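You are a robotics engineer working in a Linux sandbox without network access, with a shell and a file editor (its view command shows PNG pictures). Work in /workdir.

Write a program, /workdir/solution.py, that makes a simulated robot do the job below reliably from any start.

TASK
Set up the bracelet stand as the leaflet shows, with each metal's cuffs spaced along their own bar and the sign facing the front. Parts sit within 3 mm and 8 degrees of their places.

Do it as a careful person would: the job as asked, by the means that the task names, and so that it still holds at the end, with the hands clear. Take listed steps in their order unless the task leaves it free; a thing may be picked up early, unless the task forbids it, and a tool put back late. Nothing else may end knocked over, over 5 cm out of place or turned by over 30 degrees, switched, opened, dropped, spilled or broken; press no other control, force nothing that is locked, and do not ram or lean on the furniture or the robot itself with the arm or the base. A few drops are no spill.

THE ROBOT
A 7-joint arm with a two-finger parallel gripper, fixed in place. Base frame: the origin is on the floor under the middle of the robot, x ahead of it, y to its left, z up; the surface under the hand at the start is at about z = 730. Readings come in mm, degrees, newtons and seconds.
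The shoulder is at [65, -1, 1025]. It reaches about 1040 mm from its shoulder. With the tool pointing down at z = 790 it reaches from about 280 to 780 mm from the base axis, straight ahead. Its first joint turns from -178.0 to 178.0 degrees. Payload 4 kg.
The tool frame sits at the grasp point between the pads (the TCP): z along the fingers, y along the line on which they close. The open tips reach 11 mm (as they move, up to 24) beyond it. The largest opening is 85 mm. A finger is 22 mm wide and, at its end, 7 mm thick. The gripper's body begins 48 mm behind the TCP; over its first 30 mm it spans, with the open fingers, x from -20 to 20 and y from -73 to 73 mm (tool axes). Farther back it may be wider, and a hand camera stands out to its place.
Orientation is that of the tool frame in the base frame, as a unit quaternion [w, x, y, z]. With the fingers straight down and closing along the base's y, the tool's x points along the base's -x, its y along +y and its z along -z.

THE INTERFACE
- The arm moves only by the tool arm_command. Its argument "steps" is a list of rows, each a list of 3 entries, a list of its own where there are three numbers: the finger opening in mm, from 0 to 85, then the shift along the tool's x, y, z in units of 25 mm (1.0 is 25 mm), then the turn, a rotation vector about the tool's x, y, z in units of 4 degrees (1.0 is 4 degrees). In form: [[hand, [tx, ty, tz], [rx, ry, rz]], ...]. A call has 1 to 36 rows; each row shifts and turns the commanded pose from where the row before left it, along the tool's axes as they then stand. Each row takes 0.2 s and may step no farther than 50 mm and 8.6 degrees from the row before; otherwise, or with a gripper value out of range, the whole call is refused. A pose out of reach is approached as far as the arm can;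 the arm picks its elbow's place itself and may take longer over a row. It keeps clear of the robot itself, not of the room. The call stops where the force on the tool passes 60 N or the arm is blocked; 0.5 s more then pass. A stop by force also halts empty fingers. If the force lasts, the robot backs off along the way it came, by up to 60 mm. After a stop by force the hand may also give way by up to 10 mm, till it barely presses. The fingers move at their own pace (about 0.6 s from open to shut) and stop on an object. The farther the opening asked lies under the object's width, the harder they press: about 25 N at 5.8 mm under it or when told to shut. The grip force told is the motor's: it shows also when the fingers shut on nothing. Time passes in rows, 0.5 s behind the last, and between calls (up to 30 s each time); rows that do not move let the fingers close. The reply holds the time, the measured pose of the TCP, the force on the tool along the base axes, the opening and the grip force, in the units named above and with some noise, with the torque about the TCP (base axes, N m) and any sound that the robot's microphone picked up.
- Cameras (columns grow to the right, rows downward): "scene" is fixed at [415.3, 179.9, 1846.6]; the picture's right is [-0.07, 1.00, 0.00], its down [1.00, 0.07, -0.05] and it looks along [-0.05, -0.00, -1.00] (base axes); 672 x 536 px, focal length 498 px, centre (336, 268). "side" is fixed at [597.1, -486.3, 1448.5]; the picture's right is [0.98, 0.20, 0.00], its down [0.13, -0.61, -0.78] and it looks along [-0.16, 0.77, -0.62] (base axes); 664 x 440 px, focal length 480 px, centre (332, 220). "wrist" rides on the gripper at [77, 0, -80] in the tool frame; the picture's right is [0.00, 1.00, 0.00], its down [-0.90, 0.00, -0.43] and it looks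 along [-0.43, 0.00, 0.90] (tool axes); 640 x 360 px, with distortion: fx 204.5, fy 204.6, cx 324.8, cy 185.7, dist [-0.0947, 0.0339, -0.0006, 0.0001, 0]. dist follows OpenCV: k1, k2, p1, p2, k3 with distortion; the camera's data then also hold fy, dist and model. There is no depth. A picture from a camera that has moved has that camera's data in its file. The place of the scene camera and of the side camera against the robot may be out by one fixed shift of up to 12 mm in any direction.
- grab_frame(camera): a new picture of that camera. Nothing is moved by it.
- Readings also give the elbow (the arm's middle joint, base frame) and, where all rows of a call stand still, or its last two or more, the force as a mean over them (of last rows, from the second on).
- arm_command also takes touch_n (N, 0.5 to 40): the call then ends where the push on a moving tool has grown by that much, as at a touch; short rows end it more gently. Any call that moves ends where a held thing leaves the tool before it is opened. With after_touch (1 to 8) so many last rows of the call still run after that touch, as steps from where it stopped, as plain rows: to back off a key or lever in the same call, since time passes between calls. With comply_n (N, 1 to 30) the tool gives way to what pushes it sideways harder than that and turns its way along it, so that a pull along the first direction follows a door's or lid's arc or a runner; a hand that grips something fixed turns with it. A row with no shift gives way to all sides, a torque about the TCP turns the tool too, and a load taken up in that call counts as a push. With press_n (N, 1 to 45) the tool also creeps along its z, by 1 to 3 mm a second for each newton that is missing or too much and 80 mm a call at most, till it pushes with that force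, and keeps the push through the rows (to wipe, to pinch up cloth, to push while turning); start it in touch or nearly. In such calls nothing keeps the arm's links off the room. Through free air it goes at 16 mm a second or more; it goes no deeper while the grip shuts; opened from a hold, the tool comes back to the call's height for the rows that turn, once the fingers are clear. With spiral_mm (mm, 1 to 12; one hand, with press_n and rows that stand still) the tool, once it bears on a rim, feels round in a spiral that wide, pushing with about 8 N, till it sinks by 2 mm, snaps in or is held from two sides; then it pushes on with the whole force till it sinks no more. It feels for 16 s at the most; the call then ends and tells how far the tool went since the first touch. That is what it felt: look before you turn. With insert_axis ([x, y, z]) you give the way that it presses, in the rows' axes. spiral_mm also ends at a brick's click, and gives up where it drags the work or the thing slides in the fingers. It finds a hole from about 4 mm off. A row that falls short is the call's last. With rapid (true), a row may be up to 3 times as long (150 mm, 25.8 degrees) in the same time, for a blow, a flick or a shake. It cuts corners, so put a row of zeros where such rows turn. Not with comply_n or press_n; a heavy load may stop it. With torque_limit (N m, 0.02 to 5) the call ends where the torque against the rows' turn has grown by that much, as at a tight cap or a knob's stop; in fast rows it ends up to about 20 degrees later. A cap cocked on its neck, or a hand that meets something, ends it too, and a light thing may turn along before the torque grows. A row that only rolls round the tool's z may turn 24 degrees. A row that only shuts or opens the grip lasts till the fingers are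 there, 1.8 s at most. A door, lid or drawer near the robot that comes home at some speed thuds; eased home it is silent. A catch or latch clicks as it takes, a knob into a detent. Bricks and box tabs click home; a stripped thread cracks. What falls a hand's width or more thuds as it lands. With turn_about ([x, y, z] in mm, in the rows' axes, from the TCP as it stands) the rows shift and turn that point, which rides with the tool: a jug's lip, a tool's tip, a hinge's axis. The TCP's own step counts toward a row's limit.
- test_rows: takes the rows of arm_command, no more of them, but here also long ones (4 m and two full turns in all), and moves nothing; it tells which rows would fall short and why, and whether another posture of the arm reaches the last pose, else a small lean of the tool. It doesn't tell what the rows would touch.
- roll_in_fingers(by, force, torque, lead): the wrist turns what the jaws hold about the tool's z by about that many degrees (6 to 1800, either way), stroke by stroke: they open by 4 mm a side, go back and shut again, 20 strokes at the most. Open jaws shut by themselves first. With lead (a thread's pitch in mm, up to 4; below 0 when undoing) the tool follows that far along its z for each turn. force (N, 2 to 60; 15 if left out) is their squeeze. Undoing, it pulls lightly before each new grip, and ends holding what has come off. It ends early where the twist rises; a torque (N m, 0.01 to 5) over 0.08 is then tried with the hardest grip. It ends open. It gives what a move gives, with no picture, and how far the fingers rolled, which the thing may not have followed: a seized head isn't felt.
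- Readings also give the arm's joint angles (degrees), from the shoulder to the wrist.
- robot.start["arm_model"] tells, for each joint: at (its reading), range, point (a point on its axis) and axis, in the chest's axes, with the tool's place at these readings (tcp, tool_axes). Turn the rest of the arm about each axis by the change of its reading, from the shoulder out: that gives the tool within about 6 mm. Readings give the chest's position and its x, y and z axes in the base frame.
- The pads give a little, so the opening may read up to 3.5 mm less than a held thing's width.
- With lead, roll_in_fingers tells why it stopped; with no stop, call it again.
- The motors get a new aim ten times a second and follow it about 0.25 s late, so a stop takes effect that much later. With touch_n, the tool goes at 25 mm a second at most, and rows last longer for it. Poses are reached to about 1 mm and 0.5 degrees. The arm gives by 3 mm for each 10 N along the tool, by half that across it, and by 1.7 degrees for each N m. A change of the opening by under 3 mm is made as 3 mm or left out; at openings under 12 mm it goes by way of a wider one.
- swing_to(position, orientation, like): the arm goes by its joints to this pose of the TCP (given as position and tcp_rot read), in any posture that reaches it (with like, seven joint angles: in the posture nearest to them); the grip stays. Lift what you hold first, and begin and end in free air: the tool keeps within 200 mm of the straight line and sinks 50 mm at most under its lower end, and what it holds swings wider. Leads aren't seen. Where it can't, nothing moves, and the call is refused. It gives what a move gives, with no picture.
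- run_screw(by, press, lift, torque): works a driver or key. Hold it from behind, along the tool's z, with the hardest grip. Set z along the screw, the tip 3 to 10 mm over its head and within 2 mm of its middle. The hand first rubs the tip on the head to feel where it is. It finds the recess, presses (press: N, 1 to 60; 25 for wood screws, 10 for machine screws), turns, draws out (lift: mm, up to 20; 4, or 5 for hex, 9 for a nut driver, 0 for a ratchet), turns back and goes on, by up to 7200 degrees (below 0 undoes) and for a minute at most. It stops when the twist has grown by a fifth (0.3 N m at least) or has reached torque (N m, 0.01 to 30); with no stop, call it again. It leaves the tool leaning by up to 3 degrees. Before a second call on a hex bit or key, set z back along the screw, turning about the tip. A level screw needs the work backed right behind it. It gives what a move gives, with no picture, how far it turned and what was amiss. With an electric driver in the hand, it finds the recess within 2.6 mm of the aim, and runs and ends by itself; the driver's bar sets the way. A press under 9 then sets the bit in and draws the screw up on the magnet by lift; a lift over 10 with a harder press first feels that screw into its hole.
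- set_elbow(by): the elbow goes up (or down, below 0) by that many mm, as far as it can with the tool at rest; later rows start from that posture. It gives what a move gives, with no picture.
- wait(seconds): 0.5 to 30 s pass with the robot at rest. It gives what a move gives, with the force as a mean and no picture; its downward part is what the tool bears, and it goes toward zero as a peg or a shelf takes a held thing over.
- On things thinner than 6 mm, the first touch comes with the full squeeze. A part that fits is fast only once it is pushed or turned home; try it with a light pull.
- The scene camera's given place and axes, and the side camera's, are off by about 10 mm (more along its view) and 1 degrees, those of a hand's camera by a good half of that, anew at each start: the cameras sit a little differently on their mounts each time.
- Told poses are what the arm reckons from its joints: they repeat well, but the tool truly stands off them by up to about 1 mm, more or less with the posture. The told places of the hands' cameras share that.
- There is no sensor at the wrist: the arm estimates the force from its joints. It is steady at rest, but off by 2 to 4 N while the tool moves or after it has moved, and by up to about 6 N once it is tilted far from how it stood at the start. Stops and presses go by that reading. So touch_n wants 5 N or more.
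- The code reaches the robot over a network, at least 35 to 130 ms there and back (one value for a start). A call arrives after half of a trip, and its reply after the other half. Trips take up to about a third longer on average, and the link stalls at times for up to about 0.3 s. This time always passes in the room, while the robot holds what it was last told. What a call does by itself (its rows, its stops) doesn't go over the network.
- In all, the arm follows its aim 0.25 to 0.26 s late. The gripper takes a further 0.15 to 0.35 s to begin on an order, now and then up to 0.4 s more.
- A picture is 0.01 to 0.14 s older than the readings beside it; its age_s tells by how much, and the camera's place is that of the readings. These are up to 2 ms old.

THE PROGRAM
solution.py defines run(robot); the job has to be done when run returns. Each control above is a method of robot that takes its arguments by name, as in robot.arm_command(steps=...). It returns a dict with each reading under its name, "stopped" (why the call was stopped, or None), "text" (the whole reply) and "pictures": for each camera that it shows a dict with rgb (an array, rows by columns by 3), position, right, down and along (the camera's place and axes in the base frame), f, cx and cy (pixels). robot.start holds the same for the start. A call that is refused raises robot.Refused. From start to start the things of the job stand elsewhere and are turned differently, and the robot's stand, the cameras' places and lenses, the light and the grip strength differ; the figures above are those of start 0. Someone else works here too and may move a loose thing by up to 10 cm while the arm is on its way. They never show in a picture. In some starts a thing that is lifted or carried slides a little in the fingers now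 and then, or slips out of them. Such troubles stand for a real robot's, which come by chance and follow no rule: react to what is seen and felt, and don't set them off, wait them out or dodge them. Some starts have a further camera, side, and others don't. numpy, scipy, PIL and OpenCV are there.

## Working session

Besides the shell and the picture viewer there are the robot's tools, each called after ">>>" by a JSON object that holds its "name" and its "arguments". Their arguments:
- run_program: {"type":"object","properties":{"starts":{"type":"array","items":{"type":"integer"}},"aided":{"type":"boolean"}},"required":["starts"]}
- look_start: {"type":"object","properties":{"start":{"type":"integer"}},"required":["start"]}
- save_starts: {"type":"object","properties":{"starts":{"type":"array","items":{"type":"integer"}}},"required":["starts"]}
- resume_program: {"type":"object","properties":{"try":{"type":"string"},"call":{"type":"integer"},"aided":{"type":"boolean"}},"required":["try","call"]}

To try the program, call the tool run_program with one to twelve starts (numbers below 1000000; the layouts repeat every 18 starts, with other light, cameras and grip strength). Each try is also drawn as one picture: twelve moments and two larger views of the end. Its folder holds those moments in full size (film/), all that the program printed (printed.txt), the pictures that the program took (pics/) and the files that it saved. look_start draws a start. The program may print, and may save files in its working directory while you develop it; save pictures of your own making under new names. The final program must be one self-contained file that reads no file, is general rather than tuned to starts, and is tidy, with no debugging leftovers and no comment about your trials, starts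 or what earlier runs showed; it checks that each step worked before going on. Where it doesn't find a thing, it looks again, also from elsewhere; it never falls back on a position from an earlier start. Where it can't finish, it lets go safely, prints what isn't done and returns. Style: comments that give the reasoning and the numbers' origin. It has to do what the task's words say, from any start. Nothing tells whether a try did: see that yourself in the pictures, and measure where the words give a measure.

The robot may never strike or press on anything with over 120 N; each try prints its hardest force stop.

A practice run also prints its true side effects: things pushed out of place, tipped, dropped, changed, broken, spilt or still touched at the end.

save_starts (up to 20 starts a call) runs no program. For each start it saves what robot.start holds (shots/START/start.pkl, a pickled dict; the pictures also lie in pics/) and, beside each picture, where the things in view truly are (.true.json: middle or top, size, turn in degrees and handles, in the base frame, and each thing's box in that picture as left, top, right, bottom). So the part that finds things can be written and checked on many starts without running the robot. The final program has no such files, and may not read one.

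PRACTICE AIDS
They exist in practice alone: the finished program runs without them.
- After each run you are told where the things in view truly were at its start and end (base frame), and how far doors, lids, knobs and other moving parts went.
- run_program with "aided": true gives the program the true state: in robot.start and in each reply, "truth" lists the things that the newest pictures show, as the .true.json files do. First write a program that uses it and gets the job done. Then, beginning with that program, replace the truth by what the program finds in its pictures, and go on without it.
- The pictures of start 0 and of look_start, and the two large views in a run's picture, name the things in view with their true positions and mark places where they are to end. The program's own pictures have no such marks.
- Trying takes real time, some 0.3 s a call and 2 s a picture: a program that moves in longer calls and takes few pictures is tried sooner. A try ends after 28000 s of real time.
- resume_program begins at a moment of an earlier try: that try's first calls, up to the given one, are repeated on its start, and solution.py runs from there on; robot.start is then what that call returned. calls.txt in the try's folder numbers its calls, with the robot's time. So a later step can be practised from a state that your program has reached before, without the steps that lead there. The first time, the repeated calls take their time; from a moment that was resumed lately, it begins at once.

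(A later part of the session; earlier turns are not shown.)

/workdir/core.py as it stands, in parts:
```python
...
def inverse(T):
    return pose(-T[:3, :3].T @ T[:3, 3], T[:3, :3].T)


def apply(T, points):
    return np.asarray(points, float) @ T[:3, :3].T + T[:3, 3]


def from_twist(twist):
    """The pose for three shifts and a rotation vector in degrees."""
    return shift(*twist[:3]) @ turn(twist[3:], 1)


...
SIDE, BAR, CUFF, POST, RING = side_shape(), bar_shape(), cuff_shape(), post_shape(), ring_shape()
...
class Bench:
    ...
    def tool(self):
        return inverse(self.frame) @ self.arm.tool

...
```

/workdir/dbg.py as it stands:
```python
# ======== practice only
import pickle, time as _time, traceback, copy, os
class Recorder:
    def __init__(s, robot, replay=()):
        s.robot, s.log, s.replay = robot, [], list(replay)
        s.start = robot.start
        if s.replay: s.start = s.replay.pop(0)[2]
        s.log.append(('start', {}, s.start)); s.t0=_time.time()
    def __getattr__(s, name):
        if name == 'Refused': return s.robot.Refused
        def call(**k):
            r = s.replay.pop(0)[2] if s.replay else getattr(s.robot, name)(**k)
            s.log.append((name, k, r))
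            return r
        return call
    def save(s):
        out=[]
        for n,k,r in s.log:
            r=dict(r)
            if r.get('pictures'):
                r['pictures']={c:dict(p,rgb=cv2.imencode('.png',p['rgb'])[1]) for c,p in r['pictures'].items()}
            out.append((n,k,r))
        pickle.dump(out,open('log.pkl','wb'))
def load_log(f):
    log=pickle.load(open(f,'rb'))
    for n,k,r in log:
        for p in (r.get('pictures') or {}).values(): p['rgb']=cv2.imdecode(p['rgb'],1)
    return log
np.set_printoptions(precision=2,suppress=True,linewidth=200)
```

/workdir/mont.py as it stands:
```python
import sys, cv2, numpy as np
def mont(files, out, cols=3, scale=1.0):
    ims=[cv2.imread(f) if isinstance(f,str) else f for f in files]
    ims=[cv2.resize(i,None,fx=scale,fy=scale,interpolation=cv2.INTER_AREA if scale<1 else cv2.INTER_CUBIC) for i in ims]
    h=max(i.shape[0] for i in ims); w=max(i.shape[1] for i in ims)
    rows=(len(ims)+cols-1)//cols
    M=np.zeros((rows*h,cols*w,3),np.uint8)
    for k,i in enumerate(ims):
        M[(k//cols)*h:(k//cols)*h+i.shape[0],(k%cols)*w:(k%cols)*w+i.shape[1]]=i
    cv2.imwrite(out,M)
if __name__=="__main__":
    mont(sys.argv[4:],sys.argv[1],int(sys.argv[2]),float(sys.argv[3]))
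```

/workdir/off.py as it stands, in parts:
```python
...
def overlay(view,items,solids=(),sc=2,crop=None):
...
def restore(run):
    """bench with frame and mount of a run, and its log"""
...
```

```bash
cd /workdir && grep -A4 "bar at" runs/020_start16/log.txt | grep "in hand" | head -12 | cut -c1-100; grep -h -B8 "seat [1-9]" runs/01[4-8]_start*/log.txt | grep " at \[\|seat [1-9]" | cut -c1-110 | head -50; cat > t45.py <<'EOF'
from off import *
b,lg,at=restore('020_start16')
ims=[]
T0=from_twist(np.array([-247.,171.77,-5.8,-16.21,-16.59,89.53]))
v=at(161); ims.append(overlay(v,[(BAR,T0)],sc=4,crop=(apply(T0,(103,0,0)),45))); ims.append(overlay(v,[],sc=4,crop=(apply(T0,(103,0,0)),45)))
v=at(165); ims.append(overlay(v,[(BAR,T0)],sc=4,crop=(apply(T0,(103,0,0)),45))); ims.append(overlay(v,[],sc=4,crop=(apply(T0,(103,0,0)),45)))
H=inverse(b.tool)@T0
for k in (167,171):
    v=at(k); T=b.tool@H; ims.append(overlay(v,[(BAR,T)],sc=4,crop=(apply(T,(103,0,0)),45))); ims.append(overlay(v,[],sc=4,crop=(apply(T,(103,0,0)),45)))
cv2.imwrite('v/pic.png',np.vstack([np.hstack(ims[:4]),np.hstack(ims[4:])]))
EOF
OMP_NUM_THREADS=1 python3 t45.py
```

```text
[88]   in hand [ 0.09  0.4  -0.84 -0.1  -2.2  -0.03] 0.9 92 24.0
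[90]   in hand [ 0.07  0.45 -0.61 -0.11 -2.18  0.01] 0.97 92 24.0
[94]   in hand [ 0.03  0.43 -0.58 -0.11 -2.43  0.05] 0.91 92 24.0
[107]   in hand [ 0.08  0.31 -1.82 -0.14 -1.28  0.16] 0.88 88 24.0
[165]   in hand [ 0.11  0.2  -3.66 -0.09 -0.22  0.17] 0.82 99 24.0
[167]   in hand [ 0.07  0.29 -3.03 -0.12 -0.03  0.12] 0.85 100 24.0
[171]   in hand [ 0.11  0.25 -3.11 -0.11 -0.2   0.1 ] 0.72 99 24.0
[230]   in hand [ 0.14  0.14  0.25 -0.09 -2.52  0.04] 0.8 111 24.0
[232]   in hand [ 0.1   0.29  0.52 -0.13 -1.83 -0.04] 0.8 111 24.0
[293]   in hand [ 0.02  0.17 -0.36 -0.08 -1.19  0.22] 0.69 96 24.0
[295]   in hand [-0.    0.27 -0.86 -0.12  0.07  0.11] 0.64 97 24.0
[364]   in hand [ 0.55  0.26 -3.41 -0.12 -1.81  0.06] 0.9 89 24.0
[292] post at [ 177.17 -153.04  -13.99   -0.05   -0.36   48.74] moved [ 0.28 -0.46  0.1  -0.24 -0.12  0.  ] 0.
[308]   seat 1 False [ 0.69  1.62 11.43] [-0.6, -0.7, 18.2] [29.0, 39.2, 8.5, 99.6, -11.2, 43.4, -41.0]
[313]   seat 2 True [-0.87  0.14 11.78] [-0.1, 1.6, -0.2] [34.4, 38.2, 12.6, 102.3, -10.4, 40.1, -51.7]
[318]   seat 3 False [ 0.92  1.29 11.56] [-0.8, 0.7, 19.5] [32.8, 38.0, 10.2, 102.3, -7.5, 39.4, -42.3]
[325]   seat 4 True [ 1.49 -0.54 12.22] [0.5, 0.4, 0.0] [32.4, 39.0, 12.8, 100.4, -14.2, 43.6, -51.2]
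[302] post at [216.74 225.33 -13.97   0.04   0.39  86.35] moved [-1.14 -0.21 -0.01  0.1  -0.15 -0.  ] 0.75
[317]   seat 1 True [-0.5   0.85 11.03] [-0.2, -0.5, 1.1] [38.8, 33.5, 14.3, 113.5, -14.6, 34.8, -80.4]
[322]   seat 2 True [-0.22 -0.14 10.61] [-1.7, -1.8, 0.8] [39.8, 33.7, 15.7, 113.5, -15.8, 35.2, -87.5]
[327]   seat 3 False [ 1.02 -0.17 10.82] [-5.6, -5.5, 20.7] [38.7, 33.6, 13.8, 113.4, -13.0, 34.7, -77.9]
[332]   seat 4 False [ 0.95 -0.29  2.94] [-1.7, -3.3, 4.3] [42.0, 34.9, 18.6, 114.1, -18.7, 33.9, -88.4]
[65] side at [-376.75   70.28   -4.5     0.16    0.     -0.06] moved [-1.22 -0.62 -0.08 -0.29 -0.02  0.76] 0.7
[80]   seat 1 False [-0.14  1.97  1.8 ] [0.9, 0.8, 6.0] [-0.2, 20.4, -1.9, 123.6, 1.4, 37.2, -2.7]
[432] copper cuff at [  0.98 -64.86  46.08  -0.04  -1.1    0.75] moved [ 0.23 -0.06  0.03  0.01 -0.19 -0.23] 0
[448]   seat 1 True [0.53 0.85 0.8 ] [-0.3, -0.5, 2.2] [29.8, 32.6, -11.3, 111.3, 10.4, 39.7, -2.6]
[58] side at [-329.65   69.82   -4.65   -0.06    0.45    0.08] moved [ 0.03  0.22  0.41 -0.03  0.27  0.02] 0.8
[73]   seat 1 False [-0.33  0.21  0.55] [-1.6, 0.6, 1.5] [24.7, 32.8, -1.8, 99.0, -2.9, 39.4, 20.8]
[70]   seat 1 False [-0.29  0.21  0.47] [0.1, -0.7, -1.2] [68.4, 49.1, 75.5, 108.3, 118.8, -65.5, -104.6]
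[132] bar at [-167.67   61.36   -5.8     2.8     3.12   89.3 ] moved [-0.2   0.25  0.3   0.15  0.23  0.01] 0.8
[153]   seat 1 False [ 0.69 -3.76 38.23] [0.4, 0.7, -0.3] [72.1, 86.5, 121.3, 112.8, 110.0, -117.3, -175.4]
[160]   seat 2 False [ 4.44 -5.81 33.04] [1.7, -0.3, 1.2] [72.0, 87.3, 121.3, 113.5, 109.6, -117.4, -175.3]
[167]   seat 3 False [ 1.73 -7.36 32.92] [2.0, -1.2, 1.6] [71.7, 87.5, 121.6, 113.9, 109.5, -117.5, -175.1]
[174]   seat 4 False [ 5.5  -8.11 33.48] [2.1, -1.4, 1.2] [72.3, 87.1, 121.3, 114.1, 109.9, -116.9, -175.3]
[211] bar at [-168.26   60.83   -5.99    1.      0.98   88.92] moved [-0.2  -0.01  0.15 -1.26 -0.   -0.02] 0.8
[232]   seat 1 False [ 1.16 -3.62 39.9 ] [-0.4, -2.8, 1.5] [72.4, 93.9, 130.3, 115.0, 107.5, -117.3, -175.6]
[240]   seat 2 False [ 3.35 -5.31 42.65] [1.0, 0.7, 1.2] [72.6, 93.7, 130.8, 115.5, 107.9, -117.2, -175.3]
[248]   seat 3 False [ 1.54 -5.42 35.69] [-0.5, -3.0, -0.4] [72.2, 94.4, 130.0, 115.5, 107.2, -117.1, -175.8]
[256]   seat 4 False [ 4.7  -5.62 40.59] [0.0, -0.8, -0.5] [72.7, 93.7, 130.5, 115.6, 107.7, -117.0, -175.6]
[103] side at [-135.21   42.39    4.82   -4.91   89.7     5.1 ] moved [-0.32 -0.34 -0.41 -0.07 -0.21  0.11] 0.
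[121]   seat 1 False [ 0.4  -0.02  2.26] [-0.7, 1.0, 3.6] [76.9, 58.4, 9.5, 71.2, 41.7, 82.7, 46.4]
[415] copper cuff at [-54.23 -65.18  46.04   5.9    1.36   0.9 ] moved [ 0.24 -0.36 -0.14  0.03  0.72  0.89] 0
[431]   seat 1 True [ 0.53  1.26 43.71] [-1.9, 0.8, 1.4] [23.8, 24.1, -18.0, 116.8, 11.7, 35.5, -4.2]
[436]   seat 2 True [-0.19 -2.47 44.44] [-2.3, -0.5, 2.8] [23.1, 23.8, -18.4, 117.4, 11.2, 35.3, -3.5]
[443]   seat 3 True [ 0.47  3.69 55.79] [-1.6, 0.9, 1.4] [23.4, 23.2, -18.6, 115.1, 11.0, 38.6, -3.7]
[450]   seat 4 True [-0.83 -2.27 15.33] [-1.7, 0.5, 2.3] [26.1, 27.2, -15.7, 119.4, 13.9, 30.0, -6.6]
[53] side at [-328.03   69.84   -5.32   -0.02   -0.32   -0.15] moved [ 0.91 -0.17 -0.08  0.04 -0.39 -0.12] 0.9
[69]   seat 1 True [ 0.73  0.43 12.65] [-0.3, -0.1, 1.6] [-52.6, 30.4, -12.3, 102.9, -2.9, 41.2, 45.0]
[74]   seat 2 True [ 0.53  0.17 13.4 ] [1.2, -0.7, 1.5] [-53.4, 30.6, -12.9, 102.7, -3.3, 41.6, 45.4]
[79]   seat 3 True [ 0.69 -0.04 13.  ] [1.2, -1.7, 0.8] [-53.0, 30.4, -12.5, 102.9, -3.7, 41.3, 45.3]
[84]   seat 4 True [ 2.64 -2.59 12.61] [1.8, -4.2, -0.2] [-53.2, 30.4, -11.8, 103.1, -4.6, 41.3, 46.6]
```

View /workdir/v/pic.png

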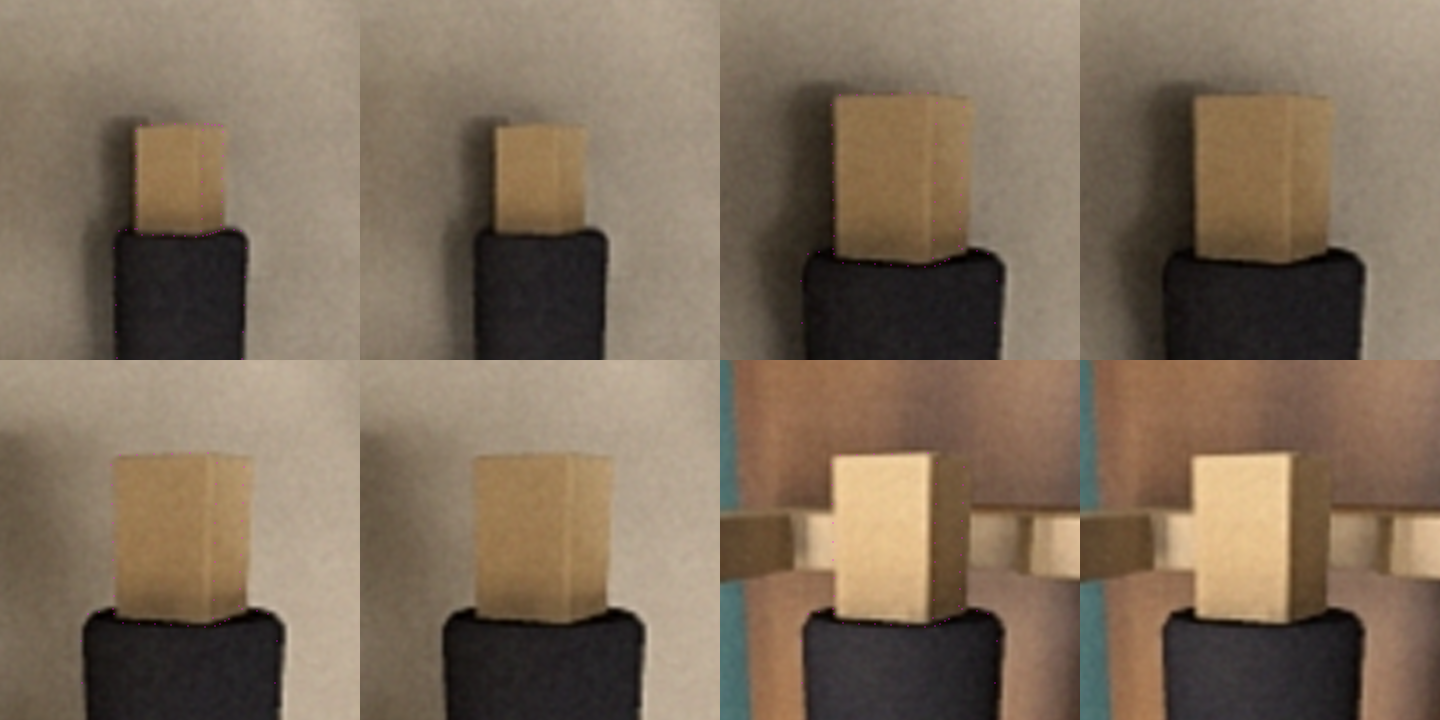

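```bash
cd /workdir && wc -l src/*.py && cat src/a_geometry.py src/b_kit.py
```

```text
   248 src/a_geometry.py
   184 src/b_kit.py
   297 src/c_vision.py
   126 src/d_arm.py
   216 src/e_bench.py
   262 src/f_parts.py
   290 src/g_survey.py
   175 src/h_plan.py
   288 src/i_job.py
  2086 total
"""Sets up the bracelet stand in the order of its leaflet.

Everything is planned in the stand's frame: the origin lies on top of the base board, midway
between its two long slots; u runs to the right (to the cuff racks), v to the back (to the
leaflet), z up. Lengths are in mm, angles in degrees, poses are 4 x 4 matrices.

The sizes of the kit were measured by triangulation in hand-camera pictures; the places of the
parts on the finished stand are read off the leaflet. Where the kit lies, how the hand camera sits
on its mount and where each part is are found anew, by fitting these shapes to edges in pictures.
"""
import collections
import functools
import itertools

import cv2
import numpy as np
from scipy.spatial.transform import Rotation


class Trouble(Exception):
    """A step did not go as it should; the text says what was seen or felt."""


class Stuck(Exception):
    """The job cannot go on."""


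# ---------------------------------------------------------------- poses

X, Y, Z = np.eye(3)


def pose(position=(0, 0, 0), rotation=np.eye(3)):
    T = np.eye(4)
    T[:3, :3], T[:3, 3] = rotation, position
    return T


def shift(x, y, z):
    return pose((x, y, z))


def up(height):
    return shift(0, 0, height)


def turn(axis, degrees):
    return pose(rotation=cv2.Rodrigues(np.radians(degrees) * np.asarray(axis, float))[0])


def inverse(T):
    return pose(-T[:3, :3].T @ T[:3, 3], T[:3, :3].T)


def apply(T, points):
    return np.asarray(points, float) @ T[:3, :3].T + T[:3, 3]


def from_twist(twist):
    """The pose for three shifts and a rotation vector in degrees."""
    return shift(*twist[:3]) @ turn(twist[3:], 1)


def to_twist(T):
    return np.r_[T[:3, 3], np.degrees(Rotation.from_matrix(T[:3, :3]).as_rotvec())]


def apart(A, B):
    """Distance and angle between two poses."""
    twist = to_twist(inverse(A) @ B)
    return np.linalg.norm(twist[:3]), np.linalg.norm(twist[3:])


def between(A, B, share):
    return A @ from_twist(share * to_twist(inverse(A) @ B))


def along_path(path, spacing):
    """Poses all along a path, at most about spacing mm apart."""
    return [between(a, b, share) for a, b in zip(path, path[1:])
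            for share in np.linspace(0, 1, 2 + int(apart(a, b)[0] / spacing))[1:]]


def unit(vectors):
    return vectors / (np.linalg.norm(vectors, axis=-1, keepdims=True) + 1e-9)


def heading(degrees, elevation=0):
    a, e = np.radians([degrees, elevation])
    return np.array([np.cos(a) * np.cos(e), np.sin(a) * np.cos(e), np.sin(e)])


def lean_of(direction):
    """The angle between a unit vector and the vertical."""
    return np.degrees(np.arccos(np.clip(direction[2], -1, 1)))


def levelled(T, axis):
    """The two turns about that axis of T that make its y level."""
    level = np.cross(T[2, :3], axis)
    angle = np.degrees(np.arctan2(np.cross(Y, level) @ axis, level[1]))
    return [turn(axis, angle), turn(axis, angle + 180)]


def hand_down(yaw, tilt=0, roll=0):
    """Fingers down with the camera's side towards yaw; tilt swings the tips to that side."""
    return turn(Z, yaw) @ turn(X, 180) @ turn(Y, tilt) @ turn(X, roll)


# ---------------------------------------------------------------- shapes

class Solid:
    """A box, or a cylinder about its z; serves to tell what is hidden and what is in the way."""

    def __init__(self, T, half, is_round=False):
        self.T, self.half, self.is_round = T, np.asarray(half, float), is_round
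        self.radius = np.linalg.norm(self.half)
        extent = np.abs(T[:3, :3]) @ self.half
        self.bounds = np.array([T[:3, 3] - extent, T[:3, 3] + extent])

    def moved(self, T):
        return Solid(T @ self.T, self.half, self.is_round)

    def local(self, points):
        return (points - self.T[:3, 3]) @ self.T[:3, :3]

    def distance(self, points):
        p = np.abs(self.local(points))
        if self.is_round:
            out = np.c_[np.hypot(p[:, 0], p[:, 1]), p[:, 2]] - self.half[1:]
        else:
            out = p - self.half
        return np.linalg.norm(np.maximum(out, 0), axis=1) + np.minimum(out.max(axis=1), 0)

    def hides(self, points, eye, grow):
        """Which of the points this solid, grown by so many mm, hides from the eye."""
        half = np.maximum(self.half + grow, 0.2)
        p = self.local(points)
        ray = self.local(eye) - p + 1e-9
        a, b = (-half - p) / ray, (half - p) / ray
        enter, leave = np.minimum(a, b).max(axis=1), np.maximum(a, b).min(axis=1)
        if self.is_round:
            square = (ray[:, :2] ** 2).sum(axis=1)
            middle = -(p[:, :2] * ray[:, :2]).sum(axis=1) / square
            spread = middle ** 2 - ((p[:, :2] ** 2).sum(axis=1) - half[0] ** 2) / square
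            spread = np.sqrt(np.maximum(spread, 0))
            enter, leave = np.maximum(enter, middle - spread), np.minimum(leave, middle + spread)
        return (enter < leave) & (leave > 0) & (enter < 1)

    def skin(self, spacing):
        """Points all over the surface."""
        counts = np.ceil(2 * self.half / spacing).astype(int) + 1 + self.is_round
        grid = np.stack(np.meshgrid(*[np.linspace(-1, 1, n) for n in counts]), -1).reshape(-1, 3)
        grid = grid[np.abs(grid).max(axis=1) > 0.999]
        if self.is_round:
            grid[:, :2] = unit(grid[:, :2]) * np.abs(grid[:, :2]).max(axis=1, keepdims=True)
        return apply(self.T, grid * self.half)


def box(centre, size):
    return Solid(pose(centre), np.divide(size, 2))


def cylinder(centre, radius, length, along_x=False):
    return Solid(pose(centre) @ turn(Y, 90 * along_x), (radius, radius, length / 2), True)


def link(a, b, thickness, width):
    """A box between two points (y, z), so wide along x."""
    dy, dz = np.subtract(b, a)
    T = shift(0, *np.add(a, b) / 2) @ turn(X, np.degrees(np.arctan2(dz, dy)))
    return Solid(T, (width / 2, np.hypot(dy, dz) / 2, thickness / 2))


def edge(a, b, normal_1, normal_2, crease, polarity=0, spacing=2.5):
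    """Rows of: point, direction, the two faces' normals, whether it shows as a crease, polarity."""
    a, b = np.asarray(a, float), np.asarray(b, float)
    length = np.linalg.norm(b - a)
    count = max(1, int(length / spacing))
    points = a + np.outer((np.arange(count) + 0.5) / count, b - a)
    rest = np.r_[(b - a) / length, normal_1, normal_2, crease, polarity]
    return np.c_[points, np.tile(rest, (count, 1))]


def prism_edges(outline, width, creases=True, spacing=2.5):
    """Edges of an anticlockwise outline in (y, z) that is drawn out along x."""
    corners = np.c_[np.zeros(len(outline)), outline]
    following = np.roll(corners, -1, axis=0)
    normals = unit(np.cross(following - corners, X))
    half, rows = X * width / 2, []
    for a, b, normal, before in zip(corners, following, normals, np.roll(normals, 1, axis=0)):
        rows += [edge(a + s * half, b + s * half, normal, s * X, creases, 0, spacing)
                 for s in (-1, 1)]
        rows.append(edge(a - half, a + half, normal, before, creases and normal @ before < 0.8,
                         0, spacing))
    return np.vstack(rows)


def moved_edges(T, rows):
    turned = [rows[:, k:k + 3] @ T[:3, :3].T for k in (3, 6, 9)]
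    return np.hstack([apply(T, rows[:, :3]), *turned, rows[:, 12:]])


def box_edges(centre, size, spacing=2.5):
    outline = np.array([(-1, -1), (1, -1), (1, 1), (-1, 1)]) * np.divide(size[1:], 2)
    return moved_edges(pose(centre), prism_edges(outline, size[0], spacing=spacing))


def lathe_edges(profile, spacing=2.5, facets=28):
    """Edges of a profile of (radius, z), given anticlockwise, that is spun about z."""
    corners = np.array([(r, 0, z) for r, z in profile], float)
    normals = unit(np.cross(Y, np.diff(corners, axis=0)))
    back, on = (turn(Z, s * 180 / facets)[:3, :3] for s in (-1, 1))
    rows = []
    for k, normal in enumerate(normals):
        if abs(normal[0]) > 0.1:
            rows.append(edge(corners[k], corners[k + 1], back @ normal, on @ normal, False, 0,
                             spacing))
        if k and corners[k, 0] > 0:
            rows.append(edge(corners[k] - Y / 2, corners[k] + Y / 2, normal, normals[k - 1],
                             normal @ normals[k - 1] < 0.5))
    rows = np.vstack(rows)
    return np.vstack([moved_edges(turn(Z, 360 * k / facets), rows) for k in range(facets)])


def flat_edges(centre, size, polarity, spacing):
    """A level rectangle that is redder (+1) or less red (-1) inside than around it."""
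    c = [np.add(centre, (a * size[0] / 2, b * size[1] / 2, 0))
         for a, b in ((-1, -1), (1, -1), (1, 1), (-1, 1))]
    return np.vstack([edge(c[k - 1], c[k], Z, Z, True, polarity, spacing) for k in range(4)])


class Shape:
    def __init__(self, edges, solids, twins=(np.eye(4),)):
        """twins are the turns that leave the shape as it looks."""
        self.edges, self.solids, self.twins = np.vstack(edges), solids, twins
        self.skin = np.vstack([s.skin(max(6, s.radius / 12)) for s in solids])
        self.middle = (self.skin.min(axis=0) + self.skin.max(axis=0)) / 2
        self.radius = np.linalg.norm(self.skin - self.middle, axis=1).max()

    def outline(self, eye):
        """The edge rows that face the eye as outlines or as clear creases."""
        rows = self.edges
        ray = unit(eye - rows[:, :3])
        a, b = (ray * rows[:, 6:9]).sum(axis=1), (ray * rows[:, 9:12]).sum(axis=1)
        shown = (a * b < 0) | ((rows[:, 12] > 0) & (np.minimum(a, b) > 0.25))
        end_on = np.abs((ray * rows[:, 3:6]).sum(axis=1)) > 0.96
        return rows[shown & ~end_on]
# ---------------------------------------------------------------- the kit

MAT_Z, TABLE_Z = -18, -27
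TABLE_HEIGHT = 730                                   # in the robot's frame, as the task gives it
TABLE = ((0, 215, TABLE_Z), (1134, 780))              # middle of the top, size
MAT = ((35, 30, MAT_Z), (860, 320))
BOARD = ((35, -10, 0), (320, 210))
SLOT_U, SLOT_SIZE = 100, (10, 121)
SIGN_V, SIGN_SLOT_SIZE = -103.7, (141.4, 7)
HOLE, HOLE_SIZE = (160, -40), (14.8, 14.8)
TAB_DEPTH, PEG_DEPTH, SIGN_DEPTH = 13.5, 13, 12
NOTCHES = ((-62, 55), (0, 85), (62, 115))            # v and z of their floors, front to back
BAR_RADIUS, BAR_END = 12, 12
CUFF_RADIUS, CUFF_WALL, CUFF_WIDTH = 29, 1.8, 13
CUFF_PLACES = (-55, 0, 55)                           # along the bar, from the view "from above"
CUFF_METALS = ("copper", "brass", "aluminium")       # front to back, as the leaflet shows
FLANGE_TOP, RING_HEIGHT = 10.5, 8.4
RACK_V, RACK_U, RAIL_TOP = (-70, 30, 130), (246, 424), 44
RACK_PLACES = (287, 335, 383)
SIDE_HOLDERS = ((-329, 70), (-377, 70))
BAR_PLACES = ((-167, 60), (-222, 60), (-277, 60))
SIGN_HOLDER, HOLDER_TOP = (-237, -102), -8
HALF_TURN = (np.eye(4), turn(Z, 180))


def side_shape():
    outline = [(-85, 0), (-60, 0), (-60, -TAB_DEPTH), (60, -TAB_DEPTH), (60, 0), (85, 0)]
    solids = [box((0, 0, -TAB_DEPTH / 2), (9, 120, TAB_DEPTH))]
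    for (v, floor), (front, back) in zip(NOTCHES[::-1], ((31, 85), (-31, 31), (-85, -31))):
        top = floor + 15
        outline += [(back, top), (v + 9, top), (v + 6.5, top - 2.5), (v + 6.5, floor),
                    (v - 6.5, floor), (v - 6.5, top - 2.5), (v - 9, top), (front, top)]
        solids += [link((front, floor / 2), (back, floor / 2), floor, 9),
                   link((front, floor + 7.5), (v - 8, floor + 7.5), 15, 9),
                   link((v + 8, floor + 7.5), (back, floor + 7.5), 15, 9)]
    return Shape([prism_edges(outline, 9)], solids)


def bar_shape():
    velvet = lathe_edges([(0, -94), (BAR_RADIUS, -94), (BAR_RADIUS, 94), (0, 94)], 5)
    ends = [((s * 103, 0, 0), (18, BAR_END, BAR_END)) for s in (-1, 1)]
    return Shape([moved_edges(turn(Y, 90), velvet)] + [box_edges(*end, 2) for end in ends],
                 [cylinder((0, 0, 0), BAR_RADIUS, 188, True)] + [box(*end) for end in ends],
                 [half @ turn(X, roll) for half in HALF_TURN for roll in (0, 90, 180, 270)])


def cuff_shape():
    def arc(radius, count):                          # the gap at the bottom spans 64 degrees
        angles = np.radians(np.linspace(-58, 238, count))
        return radius * np.c_[np.cos(angles), np.sin(angles)]

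    outline = np.vstack([arc(CUFF_RADIUS, 45), arc(CUFF_RADIUS - CUFF_WALL, 45)[::-1]])
    middle = arc(CUFF_RADIUS - CUFF_WALL / 2, 15)
    solids = [link(a, b, 1.2, CUFF_WIDTH) for a, b in zip(middle, middle[1:])]
    return Shape([prism_edges(outline, CUFF_WIDTH, creases=False)], solids, HALF_TURN)


def post_shape():
    profile = [(0, 0), (14.6, 0), (14.6, FLANGE_TOP), (8.3, FLANGE_TOP), (8.3, 40), (2, 62), (0, 62)]
    return Shape([lathe_edges(profile), PEG.edges],
                 [*PEG.solids, cylinder((0, 0, 5), 14.6, 10), cylinder((0, 0, 25), 8.3, 30),
                  cylinder((0, 0, 45), 5.4, 10), cylinder((0, 0, 56), 2, 12)],
                 [turn(Z, angle) for angle in (0, 90, 180, 270)])


def ring_shape():
    low, high = -RING_HEIGHT / 2, RING_HEIGHT / 2
    edges = lathe_edges([(9, low), (11, low), (11, high), (9, high), (9, low), (11, low)])
    corners = [10 * heading(angle)[:2] for angle in range(0, 361, 45)]
    walls = [link(a, b, 1.2, RING_HEIGHT).moved(turn(Y, 90)) for a, b in zip(corners, corners[1:])]
    return Shape([edges], walls, (np.eye(4), turn(X, 180)))


def fixture_shape():
    """What is fixed: mat, board, racks and holders."""
    edges = [flat_edges(*MAT, -1, 10), flat_edges(*BOARD, 1, 5),
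             flat_edges((0, SIGN_V, 0), SIGN_SLOT_SIZE, -1, 3),
             flat_edges((*HOLE, 0), HOLE_SIZE, -1, 2)]
    edges += [flat_edges((s * SLOT_U, 0, 0), SLOT_SIZE, -1, 3) for s in (-1, 1)]
    solids = [box(np.subtract(top, (0, 0, depth / 2)), (*size, depth))
              for (top, size), depth in ((MAT, 9), (BOARD, 18))]
    for v in RACK_V:
        solids += [box((u, v, 15), (8, 20, 66)) for u in RACK_U]
        solids.append(box((335, v, RAIL_TOP - 4), (170, 8, 8)))
        edges += [flat_edges((u, v, 48), (8, 20), 1, 3) for u in RACK_U]
        edges.append(flat_edges((335, v, RAIL_TOP), (170, 8), 1, 5))
    solids += [box((*place, -13), (21, 133, 10)) for place in SIDE_HOLDERS]
    solids += [box((*SIGN_HOLDER, -13), (153, 18, 10)), box((35, 152, -12), (26, 26, 12))]
    solids += [cylinder((u, 152, -16), 7.4, 4) for u in (110, 175)]
    solids.append(box((-350, -119.5, MAT_Z - 0.5), (70, 15, 1)))     # the mat's label
    edges.append(flat_edges((35, 152, -6), (25.6, 25.6), 1, 3))
    return Shape(edges, solids)


def box_shape(centre, size, spacing, twins=HALF_TURN):
    return Shape([box_edges(centre, size, spacing)], [box(centre, size)], twins)


PEG = box_shape((0, 0, -PEG_DEPTH / 2), (13.8, 13.8, PEG_DEPTH), 1.2)
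SIDE, BAR, CUFF, POST, RING = side_shape(), bar_shape(), cuff_shape(), post_shape(), ring_shape()
SIGN = box_shape((0, 0, 21), (140, 6, 42), 2.5)
FIXTURES = fixture_shape()

# The leaflet is an A3 card that leans back by 30 degrees on a prop; its origin is mid its foot.
LEAFLET = Shape([moved_edges(turn(X, 60), flat_edges((0, 148, 0), (420, 297), 0, 10))],
                [box((0, 148, -3), (420, 297, 6)).moved(turn(X, 60)), box((0, 95, 15), (420, 150, 30)),
                 box((0, 2, 2), (420, 12, 4))])

# Only to be kept clear of: the table, the wall at its left end, the bulk of the cloth.
SURROUNDINGS = [box(TABLE[0] - 20 * Z, (*TABLE[1], 40)), box((-570, 200, 300), (40, 900, 700)),
                box((430, 330, TABLE_Z + 12), (190, 90, 24))]


def over(area, u, v, margin=0):
    (middle_u, middle_v, _), (length, width) = area
    return (abs(u - middle_u) < length / 2 + margin) & (abs(v - middle_v) < width / 2 + margin)


def ground(u, v):
    return np.where(over(BOARD, u, v), 0, np.where(over(MAT, u, v), MAT_Z, TABLE_Z))


# ---------------------------------------------------------------- the hand

def tip_reach(opening):
    """How far the tips stand beyond the TCP: they swing on links of 57 mm."""
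    return np.sqrt(57.15 ** 2 - (opening / 2 - 5) ** 2) - 33


@functools.lru_cache(maxsize=None)
def hand_solids(opening):
    """Fingers and palm in the tool frame, as measured in side views of the hand."""
    pad, tip = opening / 2, tip_reach(opening)
    solids = [box((0, 0, -80), (42, 84, 40)), box((0, 0, -54), (30, 44, 12))]
    for s in (-1, 1):
        inner, outer = (s * (pad + 8), tip - 44), (s * (pad + 25.5), tip - 51)
        crank = (s * 60, -65 - 24 * (opening / 85) ** 1.2)
        solids += [box((0, s * (pad + 3.75), tip - 18.75), (22, 7.5, 37.5)),
                   box((0, s * (pad + 10.5), tip - 23), (15, 7, 35)),
                   link(inner, outer, 12, 28), link(outer, crank, 13, 32),
                   link((s * 13, -77), inner, 12, 39), cylinder((0, *inner), 6, 30, True),
                   cylinder((0, *outer), 6.3, 29, True), cylinder((0, *crank), 7, 32, True)]
    return solids


# Behind the palm: wrist, hand camera on its stalk, and two housings, all with some mm to spare.
WRIST = [cylinder((0, 0, -165), 42, 130), cylinder((0, 0, -295), 55, 130),
         box((83, 0, -98), (46, 40, 44)), box((52, 0, -120), (36, 24, 30)),
         box((58, 0, -158), (50, 104, 42)), box((-45, 0, -104), (32, 36, 42))]


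@functools.lru_cache(maxsize=None)
def hand_skin(opening, spacing):
    return np.vstack([s.skin(spacing) for s in hand_solids(opening)]
                     + [s.skin(max(spacing, 12)) for s in WRIST])


def within(columns, bounds, margin=0):
    """Which of the points, given as columns, lie between the bounds."""
    return ((columns > bounds[0, :, None] - margin) & (columns < bounds[1, :, None] + margin)).all(axis=0)


def depth_in(points, solids):
    """How deep each point lies in any of the solids."""
    depths, columns = np.zeros(len(points)), points.T.copy()
    for solid in solids:
        near = within(columns, solid.bounds)
        if near.any():
            depths[near] = np.maximum(depths[near], -solid.distance(points[near]))
    return depths


def clearance(points, solids, enough=20):
    """The least distance between the points and the solids, up to enough."""
    columns, bounds = points.T.copy(), np.reshape([solid.bounds for solid in solids], (-1, 2, 3))
    gaps = np.maximum(bounds[:, 0] - columns.max(axis=1), columns.min(axis=1) - bounds[:, 1]).max(axis=1)
    least = enough
    for k in np.argsort(gaps):
        if gaps[k] > max(least, 0):
            break
        near = within(columns, bounds[k], max(least, 0))
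        if near.any():
            least = min(least, solids[k].distance(points[near]).min())
    return least
```

```bash
cd /workdir && cat src/d_arm.py src/e_bench.py
```

```text
# ---------------------------------------------------------------- the arm

class Arm:
    """Kinematics and motion, in the robot's frame."""

    def __init__(self, robot):
        self.robot, self.reading = robot, robot.start
        model = robot.start["arm_model"]
        chest = pose(robot.start["chest position"], np.transpose(robot.start["chest axes"]))
        self.zero, self.limits = np.array(model["at"]), np.array(model["range"])
        self.points = apply(chest, model["point"])
        self.axes = unit(np.array(model["axis"]) @ chest[:3, :3].T)
        axes = Rotation.from_matrix(np.transpose(model["tool_axes"])).as_matrix()
        self.tool_at_zero = chest @ pose(model["tcp"], axes)
        self.wrist_length = np.linalg.norm(self.points[5] - self.tool_at_zero[:3, 3])
        self.tool = pose(robot.start["position"], self.tool_at_zero[:3, :3])
        self.opening = 85

    @property
    def width(self):
        return self.reading["gripper_width"]

    def note(self, reading):
        w, x, y, z = reading["tcp_rot"]
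        self.reading = reading
        self.tool = pose(reading["position"], Rotation.from_quat([x, y, z, w]).as_matrix())

    def forward(self, joints):
        """The tool's pose at these joint angles, and a point and the direction of each axis."""
        T, points, axes = np.eye(4), [], []
        for point, axis, angle in zip(self.points, self.axes, joints - self.zero):
            points.append(apply(T, point))
            axes.append(T[:3, :3] @ axis)
            R = turn(axis, angle)[:3, :3]
            T = T @ pose(point - R @ point, R)
        return T @ self.tool_at_zero, np.array(points), np.array(axes)

    def solve(self, T):
        """Joint angles for T with the elbow up (third joint at zero), limits aside; or None."""
        wrist = apply(T, (0, 0, -self.wrist_length)) - self.points[0]
        swing = np.degrees(np.arctan2(wrist[1], wrist[0]))
        yaw = np.degrees(np.arctan2(T[1, 1], T[0, 1])) + 90
        joints, free = np.array([swing, 30, 0, 90, 0, 60, yaw - swing]), [0, 1, 3, 4, 5, 6]
        for _ in range(25):
            now, points, axes = self.forward(joints)
            spin = cv2.Rodrigues(T[:3, :3] @ now[:3, :3].T)[0].ravel()
            error = np.r_[T[:3, 3] - now[:3, 3], 300 * spin]
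            if np.linalg.norm(error) < 0.05:
                return (joints + 180) % 360 - 180
            J = np.vstack([np.cross(axes, now[:3, 3] - points).T, 300 * axes.T])[:, free]
            step = np.degrees(np.linalg.solve(J.T @ J + 50 * np.eye(6), J.T @ error))
            joints[free] += step * min(1, 25 / np.abs(step).max())
        return None

    def posture(self, T, spare=1):
        """Joint angles for T, if it is reached with that share of the usual room to the limits."""
        joints = self.solve(T)
        if joints is None:
            return None
        low, high = (self.limits + spare * np.outer([10, 10, 0, 0, 60, 6, 15], (1, -1))).T
        # Elbow and wrist stay bent: through a straight wrist the arm flips into another posture.
        low[3], low[5] = 22, 4 + spare * max(6, 0.2 * abs(joints[4]) - 2)
        high[3] -= 10 * max(spare - 1, 0)            # some places near the base need the elbow's full bend
        return joints if np.all((low <= joints) & (joints <= high)) else None

    def is_plain(self):
        joints = self.reading["joint angles"]
        return abs(joints[2]) < 45 and joints[5] > 0

    def azimuth(self):
        return np.degrees(np.arctan2(self.tool[1, 3], self.tool[0, 3]))

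    def face(self, azimuth):
        """Takes up a plain posture high over the table: elbow up, camera away from the base."""
        for radius, height, tilt in itertools.product((470, 530), (330, 390), (0, 15)):
            T = turn(Z, azimuth) @ shift(radius, 0, TABLE_HEIGHT + height) @ hand_down(0, tilt)
            x, y, z, w = Rotation.from_matrix(T[:3, :3]).as_quat().tolist()
            try:
                self.note(self.robot.swing_to(position=T[:3, 3].tolist(), orientation=[w, x, y, z],
                                              like=self.solve(T).tolist()))
            except self.robot.Refused:
                continue
            return not self.reading["stopped"]
        return False

    def send(self, poses, **options):
        """One row for each pose. Returns why the arm stopped on the way, or None.

        Rows start from the measured pose, which makes up for the friction that has left the tool
        some tenths of a mm beside its last aim.
        """
        for first in range(0, len(poses), 36):
            path = ([self.tool] + poses)[first:first + 37]
            twists = [to_twist(inverse(a) @ b) for a, b in zip(path, path[1:])]
            rows = [[self.opening, (t[:3] / 25).tolist(), (t[3:] / 4).tolist()] for t in twists]
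            self.note(self.robot.arm_command(steps=rows, **options))
            if self.reading["stopped"]:
                break
        return self.reading["stopped"]

    def follow(self, path, step, **options):
        """Goes through the poses of path by up to step mm a row, starting and ending gently."""
        path = [self.tool] + list(path)
        rows_needed = [max(d / step, a / min(7, step / 4), 1e-6)
                       for d, a in (apart(a, b) for a, b in zip(path, path[1:]))]
        marks = np.r_[0, np.cumsum(rows_needed)]
        ramp = 3 if step > 12 else 1
        count = next(n for n in itertools.count(1)
                     if sum(min(k + 1, n - k, ramp) for k in range(n)) >= marks[-1] * ramp)
        speeds = np.array([min(k + 1, count - k, ramp) for k in range(count)], float)
        poses = []
        for mark in np.cumsum(speeds) / speeds.sum() * marks[-1]:
            k = min(np.searchsorted(marks, mark), len(path) - 1) - 1
            poses.append(between(path[k], path[k + 1], (mark - marks[k]) / rows_needed[k]))
        return self.send(poses, **options)

    def raise_elbow(self):
        """Rows that turn the wrist let the elbow drift aside; the plans count on it being up."""
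        if abs(self.reading["joint angles"][2]) > 25:
            self.note(self.robot.set_elbow(by=60))

    def set_fingers(self, opening):
        self.opening = float(opening)
        return self.send([self.tool])


# ---------------------------------------------------------------- the bench

class Bench:
    """What is known of the table, and looks and moves in the stand's frame."""

    def __init__(self, robot):
        self.robot, self.arm = robot, Arm(robot)
        self.told_mount = inverse(self.arm.tool) @ told_pose(robot.start["pictures"]["wrist"])
        self.mount_error = np.eye(4)
        self.frame = self.surveyed_frame = None      # the stand's frame in the robot's
        self.things = []
        self.held = self.grip = None                 # the part in the fingers, and how it was taken
        self.in_hand = self.as_seen = None           # its pose in the tool, and as the camera has it
        self.load = self.way_out = None              # points that it takes up; the tool's first path

    @property
    def tool(self):
        return inverse(self.frame) @ self.arm.tool

    @property
    def mount(self):
        return self.told_mount @ self.mount_error

    def solids(self, but=()):
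        """The solids of all loose things whose places are known."""
        if self.held:
            self.held.T = self.tool @ self.in_hand
        return [s for thing in self.things if thing not in but for s in thing.solids()]

    def obstacles(self, but=()):
        return self.solids(but) + FIXTURES.solids + SURROUNDINGS

    def hazards(self):
        """What the travelling hand keeps clear of: a lost part may stand anywhere on the table."""
        heights = [min(2 * thing.shape.radius, 150) for thing in self.things if thing.lost]
        layer = [box((0, 0, MAT_Z), (3000, 3000, 2 * max(heights)))] if heights else []
        return self.obstacles([self.held]) + layer

    # ------------------------------------------------------------ looking

    def picture(self, camera="wrist"):
        picture = self.robot.grab_frame(camera=camera)["pictures"][camera]
        if camera == "wrist":                        # fresher than the reading after the last move
            self.arm.tool = told_pose(picture) @ inverse(self.told_mount)
        return picture

    def view(self, picture, tool=None):
        """The hand camera's picture in the stand's frame; with tool, the view it would have there."""
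        if tool is None:
            tool = inverse(self.frame) @ told_pose(picture) @ inverse(self.told_mount)
        fingers = [s.moved(tool) for s in hand_solids(round(self.arm.width))]
        return View(picture, tool @ self.mount, fingers)

    def look(self):
        """Takes a picture, and sets the frame right for this spot by the fixed things in it.

        The tool truly stands up to 1 mm off its told pose, and differently in each posture.
        """
        picture = self.picture()
        self.frame = self.surveyed_frame
        T = fit(FIXTURES, np.eye(4), [self.view(picture)], self.solids(),
                (0.7, 0.7, 0.7, 0.1, 0.1, 0.1), self.tool, (3, 2, 1.5))[0]
        self.frame = self.surveyed_frame @ T
        return self.view(picture)

    def viewpoint(self, target, distance, yaw, tilt=0):
        """The tool's pose that has the target a little over the picture's middle, off the fingers."""
        T = hand_down(yaw, tilt)
        return pose(target - apply(T @ self.mount, distance * unit(np.array([0, -0.15, 1])))) @ T

    def calibrate(self, pictures, mount_too=True):
        """Finds the frame and the camera's error on its mount together, from the fixed things.

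        Each picture may also be off by a shift of its own, the arm's error in that posture.
        Returns the share of the edge points that ended on edges.
        """
        count = len(pictures)
        mount = np.repeat((8, 1) if mount_too else (0.01, 0.01), 3)
        sigma = np.r_[20, 20, 3, 0.1, 0.1, 3, mount, np.full(3 * count, 0.4)]
        unknown, start, mount_start = np.zeros(len(sigma)), self.surveyed_frame, self.mount_error
        self.frame = start
        for reach in (12, 9, 6, 4, 2.5, 1.5, 1.5):
            gains, offsets, seen = [], [], 0
            for k, picture in enumerate(pictures):
                view = self.view(picture)
                view.camera = shift(*-unknown[12 + 3 * k:15 + 3 * k]) @ view.camera
                rows = view.outline(FIXTURES, np.eye(4))
                rows = rows[view.unhidden(rows[:, :3], self.solids() + FIXTURES.solids)]
                found, offset, gain = view.match(rows, reach)
                points, gain = rows[found, :3], gain[found]
                gains.append(np.hstack([twist_gain(points, gain, np.eye(4)),
                                        -twist_gain(points, gain, view.camera),
                                        np.kron(np.eye(count)[k], gain)]))
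                offsets.append(offset[found])
                seen += len(rows)
            offsets = np.concatenate(offsets)
            unknown += robust_step(np.vstack(gains), offsets, sigma, unknown, reach)
            self.frame = self.surveyed_frame = start @ from_twist(unknown[:6])
            self.mount_error = mount_start @ from_twist(unknown[6:12])
        return np.sum(np.abs(offsets) < 1) / max(seen, 1)

    # ------------------------------------------------------------ moving

    def posture(self, T, spare=1):
        return self.arm.posture(self.frame @ T, spare)

    def room(self, poses, opening, obstacles, load=(), spacing=8, enough=20):
        """The least clearance of the hand, and of the points that it carries, at these poses."""
        points = np.vstack([hand_skin(round(opening), spacing), *load])
        for T in poses:
            enough = clearance(apply(T, points), obstacles, enough)
        return enough

    def fingers_hold(self, grip):
        """The pads give, so that the opening reads up to 3.5 mm less than what they hold."""
        gone = "left the tool" in (self.arm.reading["stopped"] or "")
        return not gone and -4.5 < self.arm.width - grip.width < 2

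    def move(self, path, step, touch=None):
        """Goes through the poses of path; with touch (N), returns whether it met something."""
        options = {"touch_n": touch} if touch else {}
        stopped = self.arm.follow([self.frame @ T for T in path], step, **options)
        if self.held and not self.fingers_hold(self.grip):
            part, self.held = self.held, None
            part.T, part.lost = self.tool @ self.in_hand, True
            raise Trouble(f"the {part.name} slipped out of the fingers")
        if stopped and not touch:
            raise Trouble(f"the arm stopped on its way: {stopped}")
        return bool(stopped)

    def raised(self, T, height):
        """T lifted to that height, or as near it as the arm reaches, and the joint angles there.

        Far out, the arm gets higher with the fingers pointing outwards.
        """
        lift, origin = max(height - T[2, 3], 0), pose(T[:3, 3])
        outwards = unit(np.cross(T[:3, 3] - inverse(self.frame)[:3, 3], Z))
        for less, tilt in itertools.product(np.arange(0, lift, 15), (0, 8, 16, 24)):
            if tilt < (lift - less) / 2:
                lifted = up(lift - less) @ origin @ turn(outwards, tilt) @ inverse(origin) @ T
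                joints = self.posture(lifted, spare=0.3)
                if joints is not None:
                    return lifted, joints
        return T, self.arm.solve(self.frame @ T)

    def route(self, goal, opening):
        """Up, across and down to goal: the lowest such way that is clear, or None.

        The way across is even in the joint angles, so the wrist never turns the wrong way round.
        Empty fingers change to the opening on it, so they need room both before and after that.
        """
        obstacles = self.hazards()
        openings, load = ([self.arm.width], [self.load]) if self.held else ([self.arm.width, opening], [])

        def room_at(poses):
            return min(self.room(poses, width, obstacles, load) for width in openings)

        best = (5, None)                             # less room than 5 mm is no way at all
        for height in range(int(min(self.tool[2, 3], goal[2, 3])), 420, 15):
            (a, joints_a), (b, joints_b) = self.raised(self.tool, height), self.raised(goal, height)
            if joints_a is None or joints_b is None:
                break
            count = 2 + int(np.dot(apart(a, b), (1, 3)) / 20)
            across = [inverse(self.frame) @ self.arm.forward(joints)[0]
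                      for joints in np.linspace(joints_a, joints_b, count)[1:-1]]
            room = room_at([a, b])
            if room > best[0]:
                room = min(room, room_at([a, *across]))
            if room > best[0]:
                best = (room, [a, *across, b, goal])
            if room >= 15:                           # covers the corners that the arm cuts
                break
        return best[1]

    def straighten(self):
        """Rows leave the posture to the arm. If it has left the plain one, it takes that up again."""
        if not self.arm.is_plain():
            log('  straighten', self.arm.reading['joint angles'])  # DBG
            self.move([up(max(320 - self.tool[2, 3], 0)) @ self.tool], 30)
            self.arm.face(self.arm.azimuth())

    def travel(self, goal, opening=0):
        """Takes the hand to goal, with a halt over the start and over the goal."""
        for _ in range(2):
            self.straighten()
            route = self.route(goal, opening)
            if route is None:
                raise Trouble("there is no clear way for the hand")
            lifted, *across, _ = route
            step = 30 if self.held else 45
            if apart(lifted, self.tool)[0] > 3:
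                self.move([lifted], step)
            self.arm.opening = float(opening)
            self.move(across, step)
            if apart(goal, self.tool)[0] > 3 and self.arm.is_plain():
                self.move([goal], step)
            self.arm.raise_elbow()
            if self.arm.is_plain() and apart(goal, self.tool)[0] < 8:
                return
        raise Trouble("the arm does not get to where it is needed")

    def visit(self, viewpoints):
        """Travels to the first of the viewpoints that it can get to; tells if there was one."""
        obstacles = self.hazards()
        clear = (T for T in viewpoints if self.posture(T, spare=1.5) is not None
                 and self.room([up(height) @ T for height in (0, 40, 80)], 85, obstacles) > 15)
        for T in itertools.islice(clear, 6):
            try:
                self.travel(T, 85)
                return True
            except Trouble:
                log('  visit fails', T[:3, 3], self.arm.reading['stopped'])  # DBG
                if self.arm.reading["stopped"]:      # it met something that is not known: keep away
                    self.arm.follow([up(40) @ self.arm.tool], 12)
                    break
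        return False
```

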